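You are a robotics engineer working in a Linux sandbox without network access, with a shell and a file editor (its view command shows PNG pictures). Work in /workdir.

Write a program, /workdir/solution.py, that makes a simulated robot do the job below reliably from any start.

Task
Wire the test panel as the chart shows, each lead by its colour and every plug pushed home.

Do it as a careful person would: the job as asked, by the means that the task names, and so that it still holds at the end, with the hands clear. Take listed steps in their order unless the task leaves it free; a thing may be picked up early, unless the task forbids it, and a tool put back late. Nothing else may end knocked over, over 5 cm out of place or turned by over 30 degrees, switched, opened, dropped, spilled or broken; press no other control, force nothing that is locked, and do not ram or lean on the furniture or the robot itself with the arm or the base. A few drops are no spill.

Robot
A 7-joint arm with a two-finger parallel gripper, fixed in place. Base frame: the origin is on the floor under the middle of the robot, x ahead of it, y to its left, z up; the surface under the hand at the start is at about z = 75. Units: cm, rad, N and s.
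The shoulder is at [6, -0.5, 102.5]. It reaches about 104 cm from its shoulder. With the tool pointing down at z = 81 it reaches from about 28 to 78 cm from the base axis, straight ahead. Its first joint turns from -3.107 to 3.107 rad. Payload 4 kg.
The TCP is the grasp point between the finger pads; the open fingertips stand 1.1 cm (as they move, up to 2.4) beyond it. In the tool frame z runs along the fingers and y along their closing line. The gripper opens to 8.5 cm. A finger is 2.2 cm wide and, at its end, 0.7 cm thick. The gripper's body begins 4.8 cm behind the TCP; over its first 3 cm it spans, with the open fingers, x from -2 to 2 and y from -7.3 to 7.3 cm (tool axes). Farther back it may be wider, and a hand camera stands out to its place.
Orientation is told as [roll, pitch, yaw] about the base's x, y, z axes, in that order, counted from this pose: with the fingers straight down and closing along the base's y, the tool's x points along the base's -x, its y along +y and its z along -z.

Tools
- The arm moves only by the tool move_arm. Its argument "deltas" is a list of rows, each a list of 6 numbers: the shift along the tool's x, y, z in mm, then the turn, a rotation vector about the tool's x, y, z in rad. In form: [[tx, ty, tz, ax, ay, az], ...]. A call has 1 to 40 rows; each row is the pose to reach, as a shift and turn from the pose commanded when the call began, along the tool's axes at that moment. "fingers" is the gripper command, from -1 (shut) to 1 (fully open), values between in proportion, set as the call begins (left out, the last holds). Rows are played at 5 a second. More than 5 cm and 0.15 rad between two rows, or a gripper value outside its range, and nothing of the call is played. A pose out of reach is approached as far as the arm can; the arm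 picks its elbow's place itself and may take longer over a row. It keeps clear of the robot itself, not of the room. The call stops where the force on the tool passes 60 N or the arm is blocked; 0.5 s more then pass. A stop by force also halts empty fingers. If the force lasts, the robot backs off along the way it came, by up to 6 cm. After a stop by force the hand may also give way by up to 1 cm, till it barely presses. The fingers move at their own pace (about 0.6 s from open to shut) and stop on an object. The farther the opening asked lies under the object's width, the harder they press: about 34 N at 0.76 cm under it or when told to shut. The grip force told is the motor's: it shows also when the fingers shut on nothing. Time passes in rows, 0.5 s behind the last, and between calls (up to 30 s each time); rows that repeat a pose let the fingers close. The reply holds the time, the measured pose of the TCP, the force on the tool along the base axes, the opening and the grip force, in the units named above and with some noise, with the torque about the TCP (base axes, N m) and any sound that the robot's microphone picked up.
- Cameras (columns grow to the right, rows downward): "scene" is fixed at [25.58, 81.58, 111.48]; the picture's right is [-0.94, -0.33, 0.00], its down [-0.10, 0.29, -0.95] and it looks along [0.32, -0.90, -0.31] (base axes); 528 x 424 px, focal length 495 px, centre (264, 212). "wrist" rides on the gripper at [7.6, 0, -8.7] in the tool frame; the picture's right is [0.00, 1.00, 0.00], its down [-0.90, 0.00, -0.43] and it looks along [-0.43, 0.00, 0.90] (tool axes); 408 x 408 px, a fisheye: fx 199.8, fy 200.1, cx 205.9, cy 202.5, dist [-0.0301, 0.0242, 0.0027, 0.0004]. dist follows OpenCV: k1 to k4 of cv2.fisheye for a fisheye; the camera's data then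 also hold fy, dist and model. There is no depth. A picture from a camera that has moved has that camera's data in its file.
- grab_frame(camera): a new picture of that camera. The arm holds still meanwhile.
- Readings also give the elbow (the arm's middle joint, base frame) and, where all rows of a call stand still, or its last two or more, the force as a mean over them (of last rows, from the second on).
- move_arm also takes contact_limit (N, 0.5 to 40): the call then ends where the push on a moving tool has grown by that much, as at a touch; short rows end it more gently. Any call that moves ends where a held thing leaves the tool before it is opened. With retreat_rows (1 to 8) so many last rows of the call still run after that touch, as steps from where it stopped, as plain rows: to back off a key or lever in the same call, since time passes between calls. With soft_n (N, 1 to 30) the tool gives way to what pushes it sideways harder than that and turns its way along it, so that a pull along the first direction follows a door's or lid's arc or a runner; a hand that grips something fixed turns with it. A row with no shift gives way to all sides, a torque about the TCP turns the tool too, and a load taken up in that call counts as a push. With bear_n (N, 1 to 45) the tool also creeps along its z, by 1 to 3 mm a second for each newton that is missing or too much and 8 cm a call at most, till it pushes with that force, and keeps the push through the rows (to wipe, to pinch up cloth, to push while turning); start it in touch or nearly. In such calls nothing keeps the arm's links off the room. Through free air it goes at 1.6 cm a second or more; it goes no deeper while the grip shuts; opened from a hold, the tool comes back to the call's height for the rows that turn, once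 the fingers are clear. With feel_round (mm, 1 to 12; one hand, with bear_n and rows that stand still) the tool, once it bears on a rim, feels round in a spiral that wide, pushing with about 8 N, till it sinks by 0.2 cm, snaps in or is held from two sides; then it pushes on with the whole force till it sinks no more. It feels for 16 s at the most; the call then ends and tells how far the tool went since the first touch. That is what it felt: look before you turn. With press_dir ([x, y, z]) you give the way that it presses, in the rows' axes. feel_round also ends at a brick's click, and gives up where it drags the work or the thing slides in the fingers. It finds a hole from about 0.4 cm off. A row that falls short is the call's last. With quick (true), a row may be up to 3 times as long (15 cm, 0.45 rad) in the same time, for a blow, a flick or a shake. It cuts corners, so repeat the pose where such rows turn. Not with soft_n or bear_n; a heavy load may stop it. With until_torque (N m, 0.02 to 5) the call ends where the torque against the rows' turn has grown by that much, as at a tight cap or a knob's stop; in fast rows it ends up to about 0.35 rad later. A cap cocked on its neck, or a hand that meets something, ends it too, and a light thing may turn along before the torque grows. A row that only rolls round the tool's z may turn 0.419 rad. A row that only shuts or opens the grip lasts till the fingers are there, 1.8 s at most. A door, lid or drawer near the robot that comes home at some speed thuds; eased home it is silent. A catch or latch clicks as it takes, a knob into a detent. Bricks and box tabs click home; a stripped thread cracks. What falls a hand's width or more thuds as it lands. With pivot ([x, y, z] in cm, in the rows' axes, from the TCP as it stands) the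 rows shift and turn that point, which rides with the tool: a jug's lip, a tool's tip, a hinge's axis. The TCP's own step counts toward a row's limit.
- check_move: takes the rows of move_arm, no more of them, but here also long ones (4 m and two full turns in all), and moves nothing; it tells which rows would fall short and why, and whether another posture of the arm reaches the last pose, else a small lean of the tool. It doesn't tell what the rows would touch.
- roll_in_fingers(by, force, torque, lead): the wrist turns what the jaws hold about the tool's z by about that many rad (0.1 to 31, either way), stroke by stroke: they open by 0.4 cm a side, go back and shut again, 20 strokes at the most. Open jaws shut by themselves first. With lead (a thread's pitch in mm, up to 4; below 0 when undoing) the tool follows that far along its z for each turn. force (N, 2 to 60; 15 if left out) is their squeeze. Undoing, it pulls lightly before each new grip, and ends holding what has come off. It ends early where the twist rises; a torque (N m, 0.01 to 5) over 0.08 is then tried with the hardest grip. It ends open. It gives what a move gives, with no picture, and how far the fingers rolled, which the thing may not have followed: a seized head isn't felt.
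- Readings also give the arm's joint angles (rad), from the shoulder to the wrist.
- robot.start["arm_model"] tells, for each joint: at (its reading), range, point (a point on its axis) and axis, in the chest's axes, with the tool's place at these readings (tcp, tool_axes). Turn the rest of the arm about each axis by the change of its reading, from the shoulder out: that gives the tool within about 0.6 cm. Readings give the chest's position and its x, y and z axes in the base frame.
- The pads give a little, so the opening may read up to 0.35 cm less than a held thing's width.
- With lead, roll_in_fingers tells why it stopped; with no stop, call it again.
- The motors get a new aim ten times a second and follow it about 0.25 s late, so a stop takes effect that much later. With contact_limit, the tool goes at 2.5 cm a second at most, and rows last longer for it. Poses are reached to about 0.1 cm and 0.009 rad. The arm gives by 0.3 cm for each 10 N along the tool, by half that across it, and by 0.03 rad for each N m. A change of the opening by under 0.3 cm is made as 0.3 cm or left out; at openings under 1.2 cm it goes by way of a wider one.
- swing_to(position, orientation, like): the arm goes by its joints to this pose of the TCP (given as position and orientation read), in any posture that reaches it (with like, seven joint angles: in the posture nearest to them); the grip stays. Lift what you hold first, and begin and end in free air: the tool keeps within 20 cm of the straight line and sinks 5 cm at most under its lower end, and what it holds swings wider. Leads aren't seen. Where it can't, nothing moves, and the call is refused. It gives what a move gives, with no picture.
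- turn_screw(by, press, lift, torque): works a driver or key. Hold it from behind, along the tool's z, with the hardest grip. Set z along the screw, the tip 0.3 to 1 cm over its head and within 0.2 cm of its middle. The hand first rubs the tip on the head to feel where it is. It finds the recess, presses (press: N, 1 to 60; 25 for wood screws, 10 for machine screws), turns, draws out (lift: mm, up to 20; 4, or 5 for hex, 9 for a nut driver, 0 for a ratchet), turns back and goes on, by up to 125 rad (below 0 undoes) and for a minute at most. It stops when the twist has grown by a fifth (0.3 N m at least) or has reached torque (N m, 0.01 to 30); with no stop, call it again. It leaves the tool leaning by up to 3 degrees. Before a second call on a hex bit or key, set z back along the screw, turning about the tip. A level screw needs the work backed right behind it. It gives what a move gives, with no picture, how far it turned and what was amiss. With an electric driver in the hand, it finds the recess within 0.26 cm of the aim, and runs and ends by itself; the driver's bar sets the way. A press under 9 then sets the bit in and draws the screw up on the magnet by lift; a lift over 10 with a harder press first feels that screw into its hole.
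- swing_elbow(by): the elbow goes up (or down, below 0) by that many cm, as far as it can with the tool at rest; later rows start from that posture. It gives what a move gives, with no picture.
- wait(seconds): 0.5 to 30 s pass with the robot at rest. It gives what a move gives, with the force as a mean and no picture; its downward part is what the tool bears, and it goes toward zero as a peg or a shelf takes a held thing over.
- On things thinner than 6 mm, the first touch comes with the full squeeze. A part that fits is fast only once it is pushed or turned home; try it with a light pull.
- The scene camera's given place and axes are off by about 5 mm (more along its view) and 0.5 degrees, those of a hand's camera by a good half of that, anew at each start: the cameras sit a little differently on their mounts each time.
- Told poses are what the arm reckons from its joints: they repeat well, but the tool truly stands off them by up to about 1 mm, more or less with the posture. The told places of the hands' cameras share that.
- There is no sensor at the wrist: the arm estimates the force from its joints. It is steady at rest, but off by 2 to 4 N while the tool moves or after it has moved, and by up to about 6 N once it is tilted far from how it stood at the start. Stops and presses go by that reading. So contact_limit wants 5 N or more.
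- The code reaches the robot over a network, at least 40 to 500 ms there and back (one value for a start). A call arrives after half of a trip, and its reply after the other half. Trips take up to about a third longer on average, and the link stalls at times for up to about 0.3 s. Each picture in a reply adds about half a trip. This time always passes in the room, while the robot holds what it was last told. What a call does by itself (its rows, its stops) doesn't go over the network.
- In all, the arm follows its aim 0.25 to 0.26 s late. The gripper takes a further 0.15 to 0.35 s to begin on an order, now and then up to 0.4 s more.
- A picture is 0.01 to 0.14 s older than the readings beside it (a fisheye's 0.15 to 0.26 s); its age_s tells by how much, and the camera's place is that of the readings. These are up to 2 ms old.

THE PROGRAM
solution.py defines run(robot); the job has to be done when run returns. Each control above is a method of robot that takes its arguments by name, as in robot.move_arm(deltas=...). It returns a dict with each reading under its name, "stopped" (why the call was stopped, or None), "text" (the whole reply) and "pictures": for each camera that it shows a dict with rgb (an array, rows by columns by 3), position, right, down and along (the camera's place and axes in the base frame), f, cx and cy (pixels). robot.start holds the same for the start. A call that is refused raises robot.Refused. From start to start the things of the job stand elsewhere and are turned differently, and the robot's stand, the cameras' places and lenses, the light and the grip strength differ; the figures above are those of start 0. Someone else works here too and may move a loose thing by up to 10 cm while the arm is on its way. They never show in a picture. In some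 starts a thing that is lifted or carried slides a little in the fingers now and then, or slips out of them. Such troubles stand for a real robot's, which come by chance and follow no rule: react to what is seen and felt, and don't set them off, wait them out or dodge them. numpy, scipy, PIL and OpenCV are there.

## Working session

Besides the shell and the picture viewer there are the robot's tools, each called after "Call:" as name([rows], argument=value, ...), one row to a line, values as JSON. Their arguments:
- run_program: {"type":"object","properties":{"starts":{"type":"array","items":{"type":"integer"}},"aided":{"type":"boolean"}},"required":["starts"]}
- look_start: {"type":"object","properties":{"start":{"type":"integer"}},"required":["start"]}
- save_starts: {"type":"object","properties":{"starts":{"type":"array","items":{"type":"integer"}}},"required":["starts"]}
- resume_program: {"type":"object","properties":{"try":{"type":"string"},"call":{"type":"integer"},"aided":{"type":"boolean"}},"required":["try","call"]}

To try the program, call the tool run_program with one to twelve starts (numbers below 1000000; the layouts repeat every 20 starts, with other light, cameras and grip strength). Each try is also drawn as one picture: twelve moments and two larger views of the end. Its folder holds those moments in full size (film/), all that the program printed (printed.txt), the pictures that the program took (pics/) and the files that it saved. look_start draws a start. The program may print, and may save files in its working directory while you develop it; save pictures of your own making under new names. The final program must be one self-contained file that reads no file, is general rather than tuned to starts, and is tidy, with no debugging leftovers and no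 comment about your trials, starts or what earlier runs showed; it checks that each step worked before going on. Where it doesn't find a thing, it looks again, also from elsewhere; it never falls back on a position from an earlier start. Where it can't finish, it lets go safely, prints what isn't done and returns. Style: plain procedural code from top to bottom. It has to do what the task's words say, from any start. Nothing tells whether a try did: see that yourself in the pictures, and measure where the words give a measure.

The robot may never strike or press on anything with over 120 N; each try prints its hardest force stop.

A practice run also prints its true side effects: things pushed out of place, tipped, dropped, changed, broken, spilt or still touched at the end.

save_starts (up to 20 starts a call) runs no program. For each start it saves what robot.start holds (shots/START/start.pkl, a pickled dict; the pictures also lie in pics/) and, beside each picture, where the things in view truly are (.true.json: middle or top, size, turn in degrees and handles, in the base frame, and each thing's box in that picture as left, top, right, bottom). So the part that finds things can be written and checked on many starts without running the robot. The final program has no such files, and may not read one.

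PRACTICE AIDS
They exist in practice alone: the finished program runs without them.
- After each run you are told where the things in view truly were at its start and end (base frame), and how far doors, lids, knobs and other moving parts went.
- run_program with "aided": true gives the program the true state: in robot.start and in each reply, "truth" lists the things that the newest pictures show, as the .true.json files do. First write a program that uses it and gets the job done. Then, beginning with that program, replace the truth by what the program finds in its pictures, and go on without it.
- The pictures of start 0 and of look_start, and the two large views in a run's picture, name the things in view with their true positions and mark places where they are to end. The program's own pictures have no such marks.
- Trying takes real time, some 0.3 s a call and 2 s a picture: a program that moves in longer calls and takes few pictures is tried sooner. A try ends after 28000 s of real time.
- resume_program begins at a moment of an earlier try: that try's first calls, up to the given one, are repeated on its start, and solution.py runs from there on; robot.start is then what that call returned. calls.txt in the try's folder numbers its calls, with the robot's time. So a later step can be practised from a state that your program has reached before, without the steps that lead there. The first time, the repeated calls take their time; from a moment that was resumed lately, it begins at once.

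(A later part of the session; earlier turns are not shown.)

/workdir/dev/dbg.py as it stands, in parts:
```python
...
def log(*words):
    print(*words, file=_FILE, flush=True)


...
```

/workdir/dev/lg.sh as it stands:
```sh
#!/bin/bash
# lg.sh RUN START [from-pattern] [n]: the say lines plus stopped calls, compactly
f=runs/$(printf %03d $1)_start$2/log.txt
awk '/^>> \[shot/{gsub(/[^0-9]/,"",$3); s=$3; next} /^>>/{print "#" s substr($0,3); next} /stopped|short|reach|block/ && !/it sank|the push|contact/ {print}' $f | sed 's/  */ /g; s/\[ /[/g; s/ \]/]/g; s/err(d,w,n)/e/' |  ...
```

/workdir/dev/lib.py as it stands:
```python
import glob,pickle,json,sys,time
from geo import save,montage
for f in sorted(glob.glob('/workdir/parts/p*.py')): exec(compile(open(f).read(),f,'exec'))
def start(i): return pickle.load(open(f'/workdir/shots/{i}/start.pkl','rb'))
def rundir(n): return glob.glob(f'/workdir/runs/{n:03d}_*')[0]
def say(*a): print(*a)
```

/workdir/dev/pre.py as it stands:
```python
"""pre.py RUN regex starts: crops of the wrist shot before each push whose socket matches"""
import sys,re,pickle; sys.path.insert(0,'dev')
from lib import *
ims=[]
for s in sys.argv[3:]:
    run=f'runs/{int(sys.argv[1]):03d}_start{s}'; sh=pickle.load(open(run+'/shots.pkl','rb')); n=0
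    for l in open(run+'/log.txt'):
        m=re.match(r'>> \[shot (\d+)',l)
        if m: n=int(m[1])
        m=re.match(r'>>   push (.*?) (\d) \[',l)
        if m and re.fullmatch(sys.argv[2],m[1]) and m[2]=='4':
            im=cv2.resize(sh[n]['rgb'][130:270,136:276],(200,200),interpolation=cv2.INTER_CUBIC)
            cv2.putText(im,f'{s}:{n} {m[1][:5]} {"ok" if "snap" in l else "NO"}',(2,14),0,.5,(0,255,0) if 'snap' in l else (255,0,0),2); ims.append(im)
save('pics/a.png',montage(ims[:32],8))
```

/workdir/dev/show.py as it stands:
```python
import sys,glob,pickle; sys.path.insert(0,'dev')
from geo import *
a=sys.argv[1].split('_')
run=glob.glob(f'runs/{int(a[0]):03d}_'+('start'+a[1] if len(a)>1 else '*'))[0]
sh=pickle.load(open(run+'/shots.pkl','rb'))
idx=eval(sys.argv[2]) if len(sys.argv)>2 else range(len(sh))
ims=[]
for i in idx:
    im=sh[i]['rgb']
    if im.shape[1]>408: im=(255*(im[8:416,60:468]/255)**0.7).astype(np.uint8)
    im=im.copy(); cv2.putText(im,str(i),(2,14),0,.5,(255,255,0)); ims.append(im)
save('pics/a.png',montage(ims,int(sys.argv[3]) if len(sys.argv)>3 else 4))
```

Call:
run_program(starts=[0,1,6,7,12,14,15,4], aided=true)

```text
start 0: the program ran to its end; ended at 716 s after 297 calls; force stops 0; side effects: none; picture: runs/022_start0/film.png
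truly, at the start (base frame, cm): blue lead middle [50.6, -17.6, 75.4]; blue plug middle [51.8, -2.8, 75.6], turned -4.0 degrees; blue plug middle [49.6, -32.4, 75.6], turned -4.0 degrees; yellow lead middle [45.6, 18.5, 75.5]; yellow plug middle [48.7, 32.9, 75.6], turned -8.0 degrees; yellow plug middle [40.8, 4.4, 75.6], turned -21.0 degrees; white lead middle [49.9, -3.6, 75.3]; white plug middle [53.3, 10.7, 75.4], turned -13.0 degrees; white plug middle [46.8, -17.9, 75.4], turned -13.0 degrees; red lead middle [43.5, 20.3, 75.3]; red plug middle [41.7, 34.9, 75.5], turned 6.0 degrees; red plug middle [46.0, 5.9, 75.5], turned 13.0 degrees
truly, at the end (base frame, cm): blue lead middle [67.9, 15.6, 84.3]; blue plug middle [64.6, 19.7, 79.9], turned -90.0 degrees; blue plug middle [64.6, 11.3, 80.7], turned -90.0 degrees; yellow lead middle [67.2, -3.7, 82.9]; yellow plug middle [64.6, 2.3, 80.7], turned -90.0 degrees; yellow plug middle [64.6, -6.1, 79.9], turned -90.0 degrees; white lead middle [73.8, 14.1, 84.8]; white plug middle [74.0, 20.7, 80.3], turned -90.0 degrees; white plug middle [68.5, 11.2, 80.9], turned -90.0 degrees; red lead middle [71.4, -0.6, 82.7]; red plug middle [68.6, 2.3, 80.8], turned 90.0 degrees; red plug middle [74.1, -6.6, 80.8], turned 91.0 degrees; wiring chart middle [89.0, 3.1, 88.3], turned -89.0 degrees
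variant 1 missing [] {'snap'}

start 1: the program ran to its end; ended at 1708 s after 676 calls; force stops 2, the hardest at 60 N; side effects: none; picture: runs/022_start1/film.png
truly, at the start (base frame, cm): blue lead middle [43.1, 6.0, 75.4]; blue plug middle [48.4, 19.8, 75.6], turned -21.0 degrees; blue plug middle [37.5, -7.8, 75.6], turned -25.0 degrees; yellow lead middle [52.9, 35.2, 75.4]; yellow plug middle [47.7, 49.2, 75.6], turned 20.0 degrees; yellow plug middle [57.9, 21.3, 75.6], turned 20.0 degrees; white lead middle [61.8, 8.7, 75.3]; white plug middle [62.6, 23.3, 75.4], turned -3.0 degrees; white plug middle [61.2, -5.9, 75.4], turned -3.0 degrees; red lead middle [51.8, 26.6, 75.3]; red plug middle [53.4, 41.2, 75.5], turned -6.0 degrees; red plug middle [50.1, 12.0, 75.5], turned -9.0 degrees
truly, at the end (base frame, cm): blue lead middle [72.7, 25.5, 84.8]; blue plug middle [69.6, 29.7, 79.9], turned -90.0 degrees; blue plug middle [69.6, 21.3, 80.7], turned -90.0 degrees; yellow lead middle [54.4, 1.6, 76.7]; yellow plug middle [50.1, 6.0, 75.8], turned -97.0 degrees; yellow plug middle [60.9, 4.8, 76.5], turned -91.0 degrees; white lead middle [69.0, 25.3, 79.4]; white plug middle [73.7, 21.3, 80.9], turned -90.0 degrees; white plug middle [63.5, 26.7, 75.4], turned -180.0 degrees; red lead middle [69.9, 7.3, 81.2]; red plug middle [58.7, 2.8, 75.9], turned 178.0 degrees; red plug middle [73.6, 12.2, 80.9], turned -90.0 degrees; wiring chart middle [94.3, 17.7, 88.3], turned -89.0 degrees
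variant 1 missing ['M2', 'ELBOW', 'COMPUTER', '12 V POWER'] {'pop', 'snap'}

start 6: the program ran to its end; ended at 2176 s after 863 calls; force stops 0; side effects: none; picture: runs/022_start6/film.png
truly, at the start (base frame, cm): blue lead middle [15.7, -37.0, 75.4]; blue plug middle [29.3, -31.1, 75.6], turned -66.0 degrees; blue plug middle [2.2, -43.2, 75.6], turned -66.0 degrees; yellow lead middle [40.7, -45.9, 75.4]; yellow plug middle [55.5, -45.6, 75.6], turned -89.0 degrees; yellow plug middle [25.9, -46.1, 75.6], turned -89.0 degrees; white lead middle [2.7, -50.8, 75.3]; white plug middle [17.3, -52.4, 75.4], turned -96.0 degrees; white plug middle [-11.9, -49.4, 75.4], turned -96.0 degrees; red lead middle [37.4, -40.7, 75.3]; red plug middle [52.1, -41.0, 75.5], turned -91.0 degrees; red plug middle [22.8, -40.3, 75.5], turned -91.0 degrees
truly, at the end (base frame, cm): blue lead middle [34.0, -55.2, 80.3]; blue plug middle [35.8, -42.6, 75.7], turned -13.0 degrees; blue plug middle [31.3, -59.6, 80.7], turned 180.0 degrees; yellow lead middle [17.4, -39.7, 75.9]; yellow plug middle [24.6, -35.6, 75.7], turned 172.0 degrees; yellow plug middle [16.0, -41.6, 75.9], turned 9.0 degrees; white lead middle [33.2, -59.1, 80.7]; white plug middle [28.3, -50.5, 75.8], turned -111.0 degrees; white plug middle [31.2, -63.6, 80.9], turned 179.0 degrees; red lead middle [12.5, -68.2, 82.4]; red plug middle [18.6, -67.1, 77.2], turned 3.0 degrees; red plug middle [13.2, -69.1, 81.0], turned 91.0 degrees; wiring chart middle [30.5, -84.4, 88.3], turned 178.0 degrees
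variant 1 missing ['M2', 'POWER', 'SHOULDER', 'ELBOW', 'COMPUTER'] {'pop'}

start 7: the program ran to its end; ended at 853 s after 309 calls; force stops 0; side effects: none; picture: runs/022_start7/film.png
truly, at the start (base frame, cm): blue lead middle [40.1, -2.2, 75.4]; blue plug middle [43.7, 12.2, 75.6], turned -14.0 degrees; blue plug middle [36.7, -16.6, 75.6], turned -14.0 degrees; yellow lead middle [51.6, 18.2, 75.4]; yellow plug middle [52.0, 33.1, 75.6], turned -2.0 degrees; yellow plug middle [51.1, 3.4, 75.6], turned -2.0 degrees; white lead middle [57.2, -6.5, 75.3]; white plug middle [55.5, 8.1, 75.4], turned 7.0 degrees; white plug middle [59.0, -21.0, 75.4], turned 7.0 degrees; red lead middle [58.1, 32.7, 75.3]; red plug middle [57.5, 47.3, 75.5], turned 2.0 degrees; red plug middle [58.5, 18.0, 75.5], turned 2.0 degrees
truly, at the end (base frame, cm): blue lead middle [67.8, 20.6, 84.3]; blue plug middle [64.6, 16.2, 80.7], turned 90.0 degrees; blue plug middle [64.7, 24.6, 79.9], turned 90.0 degrees; yellow lead middle [57.4, 3.7, 78.2]; yellow plug middle [64.6, 7.2, 80.7], turned -90.0 degrees; yellow plug middle [52.2, -6.3, 75.9], turned 41.0 degrees; white lead middle [74.0, 19.3, 84.6]; white plug middle [74.1, 25.6, 80.3], turned -89.0 degrees; white plug middle [68.6, 16.3, 80.9], turned -91.0 degrees; red lead middle [71.9, 4.2, 83.6]; red plug middle [68.6, 7.3, 80.8], turned 90.0 degrees; red plug middle [74.1, -1.7, 80.8], turned 90.0 degrees; wiring chart middle [88.9, 3.0, 88.3], turned -93.0 degrees
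variant 1 missing ['ELBOW'] {'pop', 'snap'}

start 12: the program ran to its end; ended at 1218 s after 535 calls; force stops 0; side effects: none; picture: runs/022_start12/film.png
truly, at the start (base frame, cm): blue lead middle [46.5, -6.2, 75.4]; blue plug middle [49.2, 8.4, 75.6], turned -10.0 degrees; blue plug middle [44.0, -20.8, 75.6], turned -10.0 degrees; yellow lead middle [45.3, 33.0, 75.4]; yellow plug middle [42.0, 47.5, 75.6], turned 13.0 degrees; yellow plug middle [48.6, 18.6, 75.6], turned 13.0 degrees; white lead middle [52.6, -5.3, 75.3]; white plug middle [52.7, 9.3, 75.4], turned 0.0 degrees; white plug middle [52.6, -20.0, 75.4], turned 0.0 degrees; red lead middle [53.2, 33.1, 75.3]; red plug middle [53.4, 47.8, 75.5], turned -1.0 degrees; red plug middle [52.8, 18.4, 75.5], turned -1.0 degrees; output flange middle [52.3, 64.3, 77.6], turned -80.0 degrees
truly, at the end (base frame, cm): blue lead middle [68.5, 25.2, 84.4]; blue plug middle [64.7, 21.3, 80.7], turned 90.0 degrees; blue plug middle [64.7, 29.7, 79.9], turned 90.0 degrees; yellow lead middle [57.6, 9.7, 78.5]; yellow plug middle [64.5, 12.3, 80.7], turned -90.0 degrees; yellow plug middle [55.5, 0.3, 75.9], turned 68.0 degrees; white lead middle [73.8, 25.0, 84.2]; white plug middle [74.1, 30.7, 80.3], turned -90.0 degrees; white plug middle [68.6, 21.3, 80.9], turned -91.0 degrees; red lead middle [74.1, 9.8, 85.1]; red plug middle [74.1, 3.4, 80.8], turned 180.0 degrees; red plug middle [68.5, 12.3, 80.9], turned -92.0 degrees; wiring chart middle [89.9, 14.8, 88.3], turned -92.0 degrees
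variant 1 missing ['ELBOW'] {'snap', 'pop'}

start 14: the program ran to its end; ended at 1217 s after 516 calls; force stops 0; side effects: none; picture: runs/022_start14/film.png
truly, at the start (base frame, cm): blue lead middle [45.9, 8.3, 75.4]; blue plug middle [44.4, 23.1, 75.6], turned 6.0 degrees; blue plug middle [47.5, -6.4, 75.6], turned 6.0 degrees; yellow lead middle [55.5, 43.0, 75.4]; yellow plug middle [59.9, 57.2, 75.6], turned -17.0 degrees; yellow plug middle [50.9, 28.8, 75.6], turned -17.0 degrees; white lead middle [57.6, 6.9, 75.3]; white plug middle [55.7, 21.4, 75.4], turned 8.0 degrees; white plug middle [59.7, -7.6, 75.4], turned 8.0 degrees; red lead middle [50.3, 46.4, 75.3]; red plug middle [55.3, 60.2, 75.5], turned -20.0 degrees; red plug middle [45.1, 32.7, 75.5], turned -20.0 degrees
truly, at the end (base frame, cm): blue lead middle [68.2, 35.7, 84.6]; blue plug middle [64.6, 39.6, 79.9], turned -89.0 degrees; blue plug middle [64.6, 31.3, 80.7], turned -91.0 degrees; yellow lead middle [59.7, 12.0, 79.3]; yellow plug middle [47.0, 14.5, 75.7], turned 175.0 degrees; yellow plug middle [64.6, 13.9, 79.9], turned -90.0 degrees; white lead middle [64.2, 34.7, 79.9]; white plug middle [55.8, 33.6, 75.5], turned -36.0 degrees; white plug middle [68.6, 31.3, 80.9], turned -91.0 degrees; red lead middle [71.6, 19.3, 83.7]; red plug middle [68.6, 22.3, 80.8], turned 90.0 degrees; red plug middle [74.0, 13.4, 80.9], turned 90.0 degrees; wiring chart middle [90.0, 24.5, 88.3], turned -91.0 degrees
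variant 1 missing ['M2', 'COMPUTER'] {'snap'}

start 15: the program ran to its end; ended at 1827 s after 791 calls; force stops 1, the hardest at 101 N; side effects: none; picture: runs/022_start15/film.png
truly, at the start (base frame, cm): blue lead middle [57.5, -19.8, 75.4]; blue plug middle [57.2, -4.9, 75.6], turned 2.0 degrees; blue plug middle [58.1, -34.6, 75.6], turned 2.0 degrees; yellow lead middle [54.4, 26.7, 75.4]; yellow plug middle [54.6, 41.5, 75.6], turned -1.0 degrees; yellow plug middle [54.2, 11.9, 75.6], turned -1.0 degrees; white lead middle [60.1, -8.4, 75.3]; white plug middle [61.3, 6.2, 75.4], turned -5.0 degrees; white plug middle [59.6, -23.1, 75.4], turned 0.0 degrees; red lead middle [51.6, 19.0, 75.3]; red plug middle [51.5, 33.7, 75.5], turned 0.0 degrees; red plug middle [51.6, 4.3, 75.5], turned 0.0 degrees
truly, at the end (base frame, cm): blue lead middle [64.4, 13.9, 79.7]; blue plug middle [69.6, 11.3, 80.7], turned 90.0 degrees; blue plug middle [51.4, 12.9, 75.7], turned -133.0 degrees; yellow lead middle [73.2, -3.3, 84.7]; yellow plug middle [69.6, -6.1, 79.9], turned 90.0 degrees; yellow plug middle [69.6, 2.3, 80.6], turned 90.0 degrees; white lead middle [68.3, 12.8, 82.6]; white plug middle [73.6, 11.3, 80.9], turned 90.0 degrees; white plug middle [59.7, 11.0, 76.2], turned 103.0 degrees; red lead middle [50.2, -0.7, 76.2]; red plug middle [44.9, 9.8, 75.5], turned 62.0 degrees; red plug middle [48.5, -9.0, 75.8], turned 26.0 degrees; wiring chart middle [94.9, 10.6, 88.3], turned -91.0 degrees
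variant 0 missing ['POWER', 'SHOULDER', 'COMPUTER', '12 V POWER'] {'snap'}

start 4: the program ran to its end; ended at 956 s after 345 calls; force stops 0; side effects: none; picture: runs/022_start4/film.png
truly, at the start (base frame, cm): blue lead middle [40.5, 0.6, 75.4]; blue plug middle [45.6, 14.5, 75.6], turned -28.0 degrees; blue plug middle [37.0, -13.8, 75.6], turned -14.0 degrees; yellow lead middle [44.9, 17.4, 75.3]; yellow plug middle [47.7, 31.9, 75.6], turned -11.0 degrees; yellow plug middle [41.9, 2.8, 75.6], turned -12.0 degrees; white lead middle [53.8, -7.7, 75.3]; white plug middle [54.6, 6.9, 75.4], turned -3.0 degrees; white plug middle [53.1, -22.3, 75.4], turned -3.0 degrees; red lead middle [57.5, 24.4, 75.3]; red plug middle [57.0, 39.0, 75.5], turned 2.0 degrees; red plug middle [57.9, 9.7, 75.5], turned 2.0 degrees
truly, at the end (base frame, cm): blue lead middle [68.4, 15.6, 84.7]; blue plug middle [64.6, 11.3, 80.7], turned 90.0 degrees; blue plug middle [64.7, 19.7, 79.9], turned 90.0 degrees; yellow lead middle [67.3, -3.6, 82.5]; yellow plug middle [64.7, 2.2, 80.7], turned -90.0 degrees; yellow plug middle [64.6, -6.1, 79.9], turned -90.0 degrees; white lead middle [64.9, 13.7, 79.7]; white plug middle [68.6, 11.3, 80.9], turned 90.0 degrees; white plug middle [52.4, 13.7, 75.8], turned 143.0 degrees; red lead middle [70.2, 0.1, 84.5]; red plug middle [68.7, 2.3, 80.8], turned 90.0 degrees; red plug middle [74.2, -6.6, 80.8], turned -90.0 degrees; wiring chart middle [89.3, 8.1, 88.3], turned -89.0 degrees
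variant 0 missing ['COMPUTER'] {'snap'}
```

```bash
cd /workdir; cat > dev/sm.py <<'EOF'
"""sm.py RUN starts: one token per attempt. Shot number, 1/2 = first/second plug, then what happened"""
import sys,re
for s in sys.argv[2:]:
    t=open(f'runs/{int(sys.argv[1]):03d}_start{s}/log.txt').read(); parts=t.split('>> ===== '); out=[]; col=None; shot=0
    for k,p in enumerate(parts[1:]):
        sh=re.findall(r'>> \[(?:shot|scene) (\d+)',parts[k]); shot=int(sh[-1]) if sh else shot
        c=p.split()[0]; w=[]
        if c!=col: out.append('\n  '+c[:3].upper()+':'); col=c
        f=re.findall(r'faces \[(.*?)\] rpy \[(.*?)\]',p); two="['" in p.split('\n')[0]
        if 'unwound' in p: w.append('u')
        if 'regrip' in p: w.append('PULL')
        elif not f: w.append('nospot')
        elif two: a=[float(x) for x in f[-1][1].split()] or [0,90,0]; w.append('(%d,%d)r%dp%dh%d'%(*[round(float(x)) for x in f[-1][0].split()[:2]],a[0],a[1],a[2]%360))
        pl=re.search(r'  plan ([\d.]+) open \S+ slant (\d+)',p); cf=re.search(r'confirm (\S+) (\S+)',p); g=re.search(r'gripped (\S+)',p)
        if f and 'plans' not in p: w.append('nofit')
        elif f and not pl: w.append('noreach' if 'reach' in p else 'noplan')
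        elif pl:
            w.append(('s' if int(pl[2])<30 else 'd')+('%.0f'%float(pl[1]) if float(pl[1])>2 else ''))
            if not cf: w.append('nohop')
            elif not g: w.append('moved')
            elif 'held' not in p: w.append('badgrip'+g[1])
        n=len(re.findall(r'>>   push ',p))
        if re.search(r' in t\d',p): w.append('IN'+('2' if n>1 else ''))
        elif n: w.append('FAIL%d'%n)
        elif 'lay down' in p and not (pl and int(pl[2])<30): w.append('LOST' if 'lay down None' in p else 'NOWAY')
        if 'Traceback' in p: w.append('CRASH')
        out.append(f'#{shot}'+('b' if two else 'a')+' '+'-'.join(w)+';')
    print(s,' '.join(out))
EOF
python3 dev/sm.py 22 0 4 7 12 14 | cut -c1-420
```

```text
0 
  WHI: #5a d-IN; #14b u-(-13,10)r0p4h173-d-IN; 
  RED: #21a u-d-IN; #30b (-16,3)r-5p15h177-d-IN; 
  BLU: #37a d-IN; #46b u-(-18,10)r1p7h167-d-IN2; 
  YEL: #54a d-IN; #63b (-18,-8)r46p1h150-noplan; #66b (-18,-8)r46p1h150-noplan; #69b (-18,-8)r46p1h150-noplan; #72b (-18,-8)r46p1h150-noplan; #75b PULL-IN; #78b u-(-18,-8)r0p1h177-d-IN;
4 
  WHI: #5a d-FAIL2; #15a d-IN; #26b u-(-13,12)r90p19h177-nofit; #29b (-13,12)r90p19h176-nofit; #32b (-13,12)r90p19h177-nofit; #35b (-13,12)r90p18h177-nofit; #38b PULL-IN; #41b (-13,13)r90p17h173-nofit; #44b (-13,13)r90p18h173-nofit; #47b (-13,13)r91p19h174-nofit; #50b (-13,13)r90p17h174-nofit; #53b PULL-IN; 
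  RED: #56a d-IN; #64b u-(-16,2)r-1p14h180-d-IN; 
  BLU: #71a d-IN; #80b (-15,11)r1p0h175-d3-IN; 
  YEL: #87a d-IN2; #97b u-(-18,-9)r0p9h170-d-IN;
7 
  WHI: #5a d-IN; #14b u-(-14,10)r0p7h171-d2-IN; 
  RED: #21a d-IN; #29b (-15,2)r1p16h177-d-IN; 
  BLU: #36a d-IN; #45b (-15,15)r-13p0h150-d3-FAIL2; #53b (-20,6)r1p24h192-d-IN; 
  YEL: #60a d-IN; #69b (-17,-7)r88p1h151-s; #75b (-20,-12)r89p1h161-s; #81b (-19,-12)r22p1h138-d4-IN;
12 
  WHI: #5a d-IN; #14b (-14,14)r-9p18h159-d-badgrip1.84; #18b (-14,13)r-49p16h164-d3-badgrip1.76; #22b (-14,14)r-42p15h166-s4; #28b (-18,6)r-3p10h180-d-FAIL2; #36b nospot; #36b (-18,7)r-62p-13h188-noplan; #39b (-17,7)r6p2h188-d-IN; 
  RED: #46a u-d-IN; #54b (-15,-1)r1p7h164-d-IN; 
  BLU: #61a d-IN2; #71b (-15,10)r-2p0h172-d-IN; 
  YEL: #78a d-IN; #86b (-13,-5)r57p5h127-s5; #92b (-19,-10)r85p2h158-s; #98b (-18,-7)r62p1h148-s5; #104b (-18,-12)r90p1h158-s; #110b PULL-IN; #113b (-17,-8)r91p4h153-s; #119b (-19,-13)r90p1h166-s; #125b (-19,-12)r89p1h159-s; #131b (-19,-12)r90p1h159-s; #137b PULL; #137b (-19,-12)r28p14h172-d2-IN;
14 
  WHI: #5a d-FAIL2; #15a d3-IN; #26b (-13,9)r48p-6h162-noplan; #29b (-13,9)r48p-6h162-noplan; #32b (-13,9)r48p-6h162-noplan; #35b (-13,9)r47p-6h162-noplan; #38b PULL-IN; #41b (-13,10)r41p-6h167-noplan; #44b (-13,10)r40p-6h167-noplan; #47b (-13,10)r40p-6h167-noplan; #50b (-13,10)r40p-6h167-noplan; #53b PULL-IN; 
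  RED: #56a d-IN; #64b (-14,7)r-3p19h160-d-IN2; 
  BLU: #72a d-IN; #81b (-16,11)r-1p0h166-d2-IN; 
  YEL: #88a noreach; #92a noreach; #96a s; #105a d-IN; #114b u-(-18,-8)r89p2h157-s; #120b (-19,-11)r89p0h164-s; #126b (-19,-10)r89p1h158-s; #132b (-19,-10)r89p0h158-s; #138b nospot; #138b (-21,-11)r-10p1h170-d-moved; #142b (-21,-12)r91p1h169-s; #148b (-20,-12)r91p1h159-s-moved;
```

```bash
cd /workdir; python3 dev/sm.py 22 1 6 15 | cut -c1-400; grep -B3 -A1 "force on the tool passed\|passes 60\|passed 60" runs/022_start15/log.txt | cut -c1-200 | head; grep -h "stopped" runs/022_start15/log.txt | sed 's/.*stopped//; s/[0-9.]\+/N/g' | cut -c1-90 | sort | uniq -c
```

```text
1 
  WHI: #5a d4-FAIL2; #15a u-d-IN; #24b (-23,5)r56p82h212-nofit; #28b (-8,9)r21p-16h101-noplan; #30b (-9,9)r17p-34h132-s6-moved; #33b (-23,5)r13p64h160-nofit; #36b PULL-IN; #39b u-(-23,5)r96p80h252-nofit; #43b (-8,10)r28p-25h100-noplan; #45b (-9,12)r43p-26h106-s-badgrip0.24; #48b (-9,10)r65p-43h106-s8-badgrip0.0; #51b PULL-IN; 
  RED: #54a d-FAIL2; #64a d-NOWAY; #72a u-s; #83a d-IN; #92b (-13,-2)r-1p9h147-d-FAIL2; #100b nospot; #101b nospot; #102b nospot; #103b nospot; #103b nospot; #104b nospot; #105b nospot; 
  BLU: #106a d-IN; #115b (-18,10)r0p5h168-d2-IN2; 
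  YEL: #123a d-IN; #131b (-17,-8)r90p3h153-s; #137b (-19,-12)r90p0h159-s; #143b (-19,-11)r93p-1h158-s-moved; #147b (-19,-12)r89p1h158-s; #153b PULL-NOWAY; #155a d-badgrip1.5; #160a d-IN; #169b (-17,-8)r90p1h139-s; #175b (-19,-13)r89p1h160-s; #181b (-19,-13)r90p1h161-s; #187b (-19,-13)r90p1h160-s;
6 
  WHI: #5a d-FAIL2; #15a d-IN; #24b (-13,12)r-14p22h167-d-badgrip1.81; #28b (-13,12)r94p19h177-s; #34b (-15,7)r113p0h197-nofit; #37b (-15,7)r107p1h195-nofit; #40b PULL-IN; #43b u-(-14,13)r89p16h171-s; #49b (-15,7)r-39p1h192-s5; #55b (-16,6)r-42p0h190-s7; #61b (-16,7)r-32p1h188-d6-FAIL2; #69b PULL-IN; 
  RED: #72a d-IN; #81b (-16,2)r89p14h175-d2-IN; 
  BLU: #88a d-FAIL2; #98a d-FAIL2; #108a s; #117a d-IN2; #127b u-(-15,12)r89p9h175-s; #133b (-16,12)r90p9h184-s; #139b (-17,9)r90p6h193-s; #145b (-19,8)r90p7h187-s; #151b PULL-IN; #154b u-(-16,14)r86p10h167-s; #160b (-19,8)r90p0h190-s2; #166b (-19,8)r90p0h187-s2; 
  YEL: #172a d-IN; #180b u-(-12,6)r75p11h112-s; #185b (-19,-10)r90p1h183-s; #191b (-19,-12)r-86p-1h185-s; #197b (-9,-8)r-62p18h157-s8-moved; #201b PULL; #201b (-9,-8)r-65p17h156-s8; #207b (-20,-10)r25p0h154-d3-FAIL2; #215b (-25,-9)r88p7h255-noplan; #218b nospot; #218b (-28,-17)r76p1h144-s2; #224b (-20,-11)r82p0h191-s;
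15 
  WHI: #5a d2-badgrip1.64; #10a d-FAIL2; #20a s; #31a d-FAIL2; #41a d-FAIL2; #51a s; #60a d-IN; #69b u-(-11,11)r-1p26h170-d-FAIL2; #77b nospot; #78b nospot; #79b nospot; #80b nospot; 
  RED: #80a d-FAIL2; #90a d-badgrip1.55; #95a s-badgrip1.55; #102a d-badgrip1.55; #107a d-badgrip1.55; #112a s-badgrip1.55; #119a d-badgrip1.55; #124a d-badgrip1.55; #129a s-badgrip1.55; #136a d-badgrip1.55; #141a d-badgrip1.55; #146a s-badgrip1.55; 
  BLU: #153a d-IN; #161b (-18,9)r97p6h188-s; #167b (-20,8)r91p6h186-s2; #173b (-21,5)r92p12h200-s; #179b (-21,5)r95p13h206-s; #185b PULL-IN; #188b u-(-18,14)r82p11h168-s; #194b (-21,8)r91p4h187-s; #200b (-20,8)r91p5h188-s; #206b (-21,5)r-7p9h199-d3-badgrip1.2; #210b nospot; #210b nospot; 
  YEL: #211a d-IN; #220b u-(-15,-6)r1p1h171-d-IN;
>>   confirm 0.99 0.14 [0.06 0.05 0.2 ]
   t47.1 [-12.77 -28.25  -0.99] [-0.01  0.88  1.97] F [-0.8, -0.7, 1.9] w 4.16 q [ 0.63  1.19  1.    1.92 -0.55  0.07 -0.84] el 117.71  
   t48.9 [-12.68 -28.29  -2.02] [0.01 0.87 1.98] F [-0.1, -0.7, 1.6] w 4.16 q [ 0.62  1.21  0.99  1.91 -0.55  0.07 -0.85] el 116.89  
   t50.2 [-10.31 -28.25   0.99] [-0.08  0.94  1.95] F [-1.2, -2.2, 0.3] w 1.64 q [ 0.65  1.19  1.02  1.91 -0.55  0.02 -0.85] el 117.49  stopped in row 1: the force on the tool passed its limit at 101 
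>>   gripped 1.64 short [0.   2.44 2.98]
      6  in row N: it sank and bears again, or is held from two sides; the commanded pose is now t
     29  in row N: the force on the tool changed by as much as was asked; the commanded pose now l
      1  in row N: the force on the tool passed its limit at N N (the readings are from after the 
```

```bash
cd /workdir; for s in 4 14 1 6 15; do grep -A3 "^>>   push" runs/022_start$s/log.txt | grep "^>>   p[ur]" | head -5 | sed 's/  */ /g; s/\[ /[/g; s/ \]/]/g; s/^>>/'$s'/' | cut -c1-120; done; python3 dev/pre.py 22 'USB' 4 14 1 6 15 0 7 12; grep -h "feel\|felt" runs/022_start*/log.txt | sed 's/.*stopped//' | cut -c1-190 | head -3
```

```text
4 push USB 4 [-0.57 0.17 0.29] [5. -10. 7.] set() 18.1 [0.11 -0.] 
4 press [-0.63 0.19 0.11] [1. -0. -2.] set()
4 push USB 7 [0.32 -0.5 0.25] [10. 1. 6.] set() 18.4 [0.12 0.07] 
4 press [0.31 -0.47 0.24] [2. -1. 2.] set()
4 push USB 4 [-0.19 0.14 0.53] [4. -4. 6.] set() 18.0 [0.16 0.02] 
14 push USB 4 [-0.36 -0. 0.55] [-1. -2. 8.] set() 17.8 [0.04 0.02] 
14 press [-0.41 -0.02 0.44] [-2. -4. 2.] set()
14 push USB 7 [-0.45 -0.01 0.57] [1. -2. 8.] set() 17.9 [0.11 -0.01] 
14 press [-0.48 -0.01 0.62] [-3. -3. 3.] set()
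14 push USB 4 [0.31 0.02 0.75] [-1. -1. 2.] set() 9.6 [0.12 0.03] 
1 push USB 4 [0.23 -0.23 0.72] [2. 8. 5.] set() 17.7 [0.14 0.01] 
1 press [0.07 -0.05 -0.37] [-1. 0. -3.] set()
1 push USB 7 [-0.36 -0.06 -0.2] [1. -1. 8.] set() 18.2 [0.14 -0.01] 
1 press [-0.37 0.01 -0.34] [-0. -3. 1.] set()
1 push USB 4 [-0.13 0.07 0.42] [3. -4. 3.] set() 17.8 [0.07 -0.03] 
6 push USB 4 [-0.33 -0.05 0.54] [-0. -7. 12.] set() 18.0 [0.08 -0.04] 
6 press [-0.36 -0.02 0.5] [-3. -1. 4.] set()
6 push USB 7 [-0.34 -0.02 0.49] [-2. 0. 2.] set() 14.6 [0.13 0.] 
6 press [-0.34 -0.02 0.49] [-3. 0. 5.] set()
6 push USB 4 [0.33 -0.13 0.6] [9. 1. 8.] set() 18.3 [0.2 -0.02] 
15 push USB 4 [-0.38 -0.19 0.19] [5. 9. 7.] set() 17.9 [0.11 -0.04] 
15 press [-0.48 -0.1 -0.25] [0. 1. 1.] set()
15 push USB 7 [0.06 -0.07 -0.27] [5. 8. 7.] set() 18.1 [0.08 0.04] 
15 press [0.06 -0.08 -0.26] [-1. 2. 1.] set()
15 push USB 4 [0.11 0.26 0.49] [-4. 1. 9.] set() 17.7 [0.03 -0.03] 
```

View /workdir/pics/a.png

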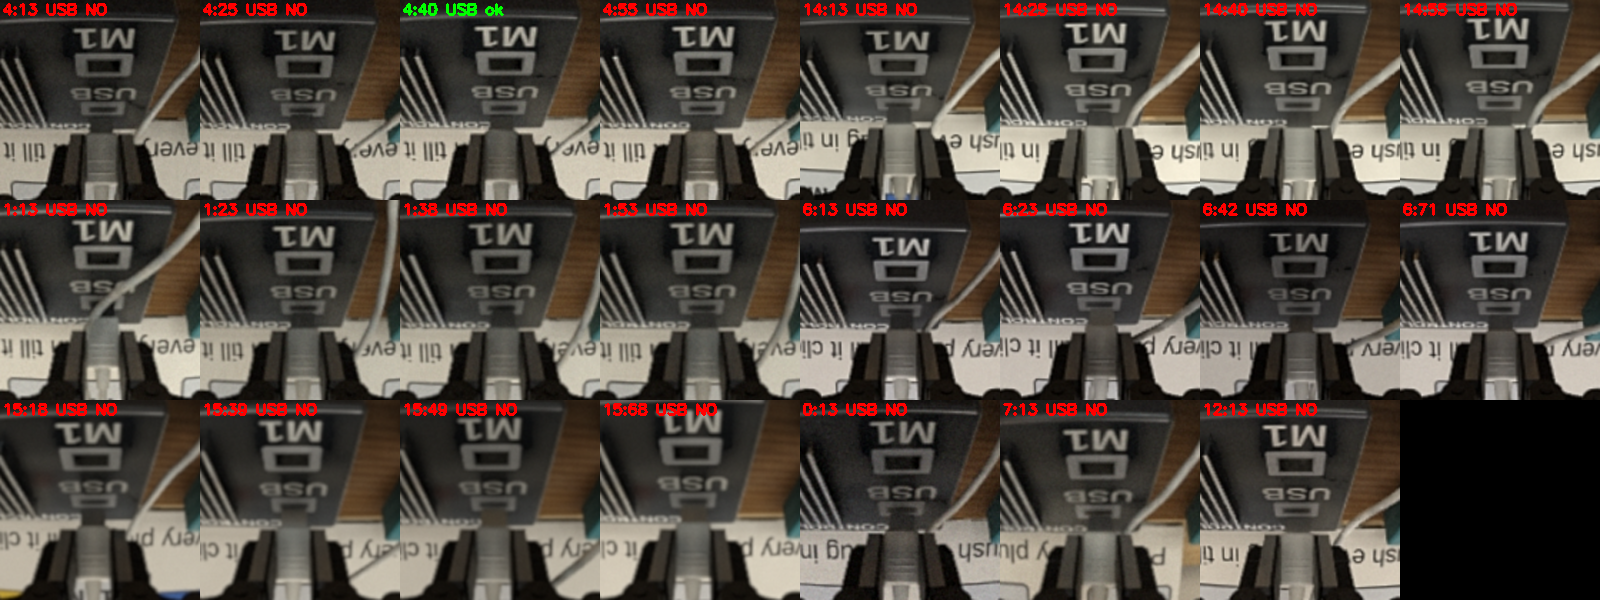

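```bash
cd /workdir; W=130 dev/lg.sh 22 12 | sed -n '/^#9[2-9] /p' | grep -v "spotted\|confirm\|plans" ; awk '/\[shot 97\]/,/\[scene 98\]/' runs/022_start12/log.txt | grep "^   t" | cut -c1-120 | sed 's/  */ /g'; python3 dev/show.py 22_12 '[86,87,92,93,98,99,100,101]' 4
```

```text
#95 faces [-18.7 -10.2 -3.7] rpy [85. 2. 158.] e [-0.09 -0.07 -0.01] yaw -16.4 tilt -1.8 [(2.4, 7, 0.97), (3.0, 15, 0.95), (1.7, 8
#95 plan 1.6 open 2.5 slant 25 up 1.0 stretch 54.45
#96 gripped 1.2 short [-0.05 0.1 0.05]
#97 held [-18.8 -10.1 1.2] rpy [92. 2. 158.] e [-0.12 -0.08 0.02] yaw 7.8 tilt -0.8 1.2
#97 lay down [-19.92 -12.48 -0.85] 1.2
#97 [scene 98] laid down t806 [-17.7 -7.4 -3.5] y56 t89; [-1.9 -12.9 0.4] y-89 t2;
#97 ===== yellow 3 ['ELBOW']
 t800.4 [-19.85 -12.54 4.09] [ 0.91 -0.2 0.08] F [-3.1, 0.2, 2.2] w 1.2 q [-1.18 1.76 -1.74 1.86 1.01 1.17 2.
 t801.4 [-19.93 -12.48 1.64] [ 0.89 -0.19 0.09] F [-2.2, 0.6, 3.3] w 1.2 q [-1.18 1.79 -1.7 1.86 1.04 1.16 2.
 t802.6 [-19.98 -12.47 -0.09] [ 0.9 -0.2 0.08] F [-1.9, 1.5, 1.6] w 0.0 q [-1.19 1.83 -1.67 1.86 1.07 1.15 2.
 t804.6 [-19.95 -12.46 -0.06] [ 0.9 -0.2 0.08] F [-1.7, 1.7, 1.9] w 2.4 q [-1.19 1.82 -1.67 1.86 1.07 1.15 2.
 t806.5 [-20.64 -22. 11.25] [ 0.9 -0.2 0.08] F [-3.2, 0.9, 1.2] w 2.4 q [-1.29 1.65 -1.86 1.68 0.81 1.42 2.
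```

View /workdir/pics/a.png

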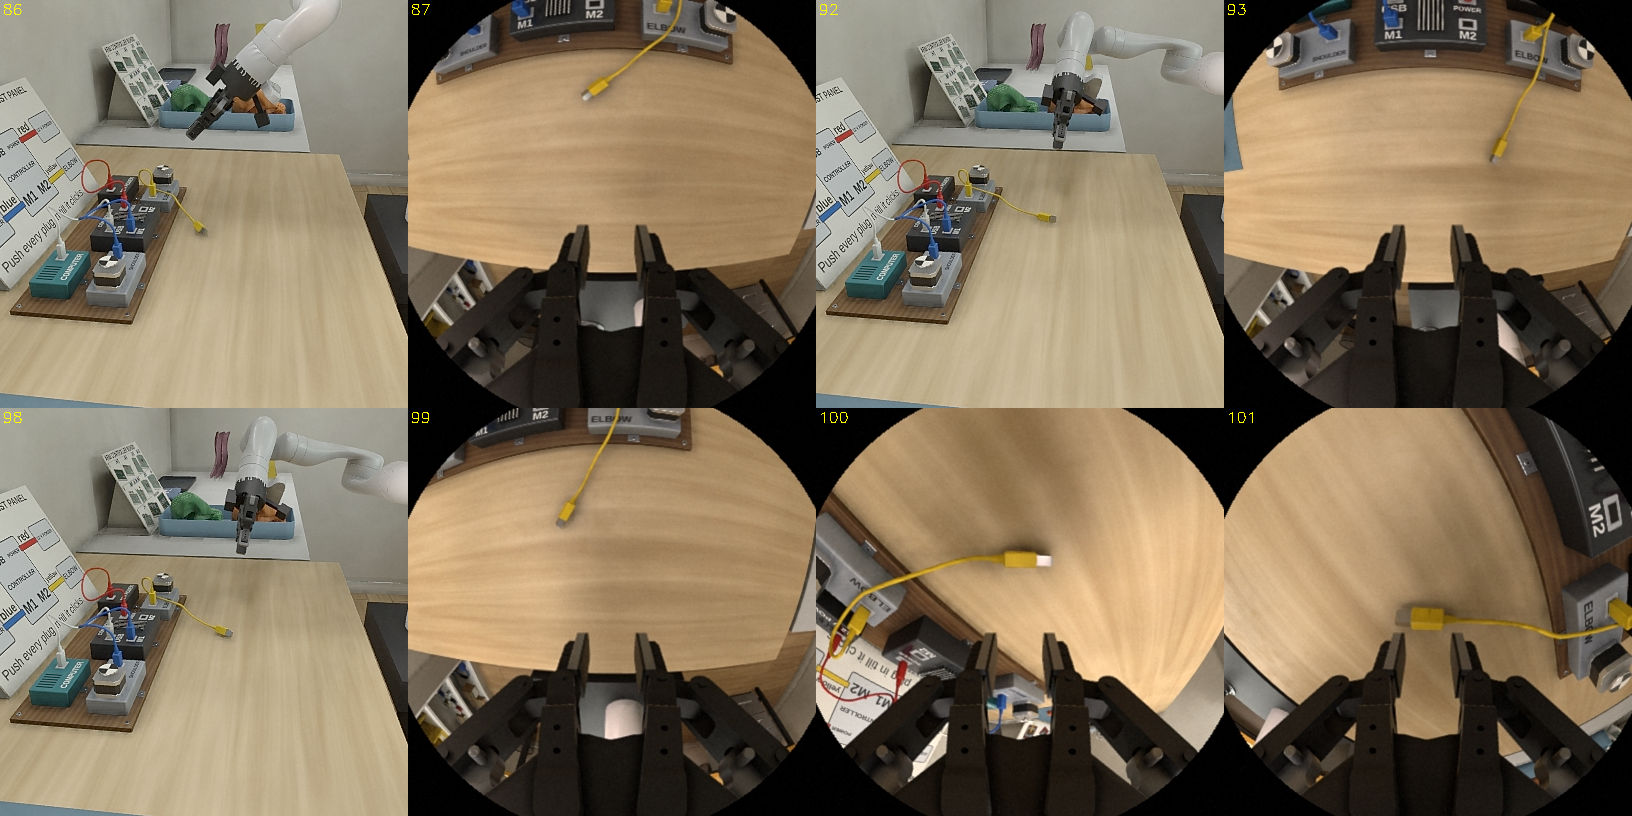

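```bash
cd /workdir; for s in 7 12 1 6; do echo "-- $s"; awk '/^>> /{last=$0} / pop/ && /^   t/ {print substr(last,1,60) " || " prev " || " substr($0,1,90)} /^   t/{prev=substr($0,1,35)}' runs/022_start$s/log.txt | sed 's/  */ /g' | grep -v "regrip" | head -3; done; W=140 dev/lg.sh 22 15 | sed -n '/white 0/,/white 1/p' | tail -7; python3 dev/show.py 22_15 '[8,9,10,11]' 4
```

```text
-- 7
>> lay down [-19.21 -13.97 -0.85] 1.19 || t760.9 [-18.49 -13.65 4.49] [ || t762.8 [-19.87 -14.07 4.01] [ 0.9 -0.18 0.22] F [-2.5, -1.9, 2.2] w 1.19 q [-0.12 
-- 12
>> lay down [-19.18 -13.96 -0.85] 1.2 || t1109.3 [-18.43 -13.78 4.41] [ || t1110.5 [-19.9 -14.07 4.09] [ 0.9 -0.17 0.23] F [-1.3, 1.1, 1.2] w 1.2 q [-0.01 1
-- 1
>> lay down [-20.58 -13.79 -0.85] 1.19 || t1688.0 [-20. -13.73 4.41] [ || t1689.1 [-21.09 -13.84 3.96] [ 0.9 -0.18 0.22] F [1.7, -0.5, 1.4] w 1.19 q [-0.06 
-- 6
>> press [ 0.09 -0.05 0.14] [-0. -1. 3.] {'snap'} || t857.8 [ 7.4 -15.14 3.26] [ || t860.4 [ 7.26 -22.03 14.41] [ 0.01 -0.7 -0.01] F [1.9, 2.8, 0.5] w 2.28 q [-1.87 1.
>> lay down [-19.21 -14.06 -0.85] 1.2 || t1859.5 [-18.49 -13.68 4.67] [ || t1861.6 [-19.81 -14.08 4.03] [ 0.9 -0.19 -1.33] F [2.5, 3.4, 1.2] w 1.2 q [-1.48 1.
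 t706.2 [4.89 13.97 1.93] [0.01 -0.79 -0.02] F [-2.0, 1.3, 4.2] w 1.6 q [0.78 1. 0.65 1.58 1.15 -0.13 1.35] el 124.78 stopped in row 14: the
#76 press [-0.42 0.06 -0.14] [-2. 1. 4.] set()
#76 lay down [-14.61 6.28 -1.2] 1.6
#76 [scene 77] laid down t719 [1.9 4.5 1.4] y89 t3; [-11.7 6.3 -3.5] y88 t67;
#76 ===== white 8 ['USB']
#78 ===== white 9 ['USB']
#79 ===== white 10 ['USB']
```

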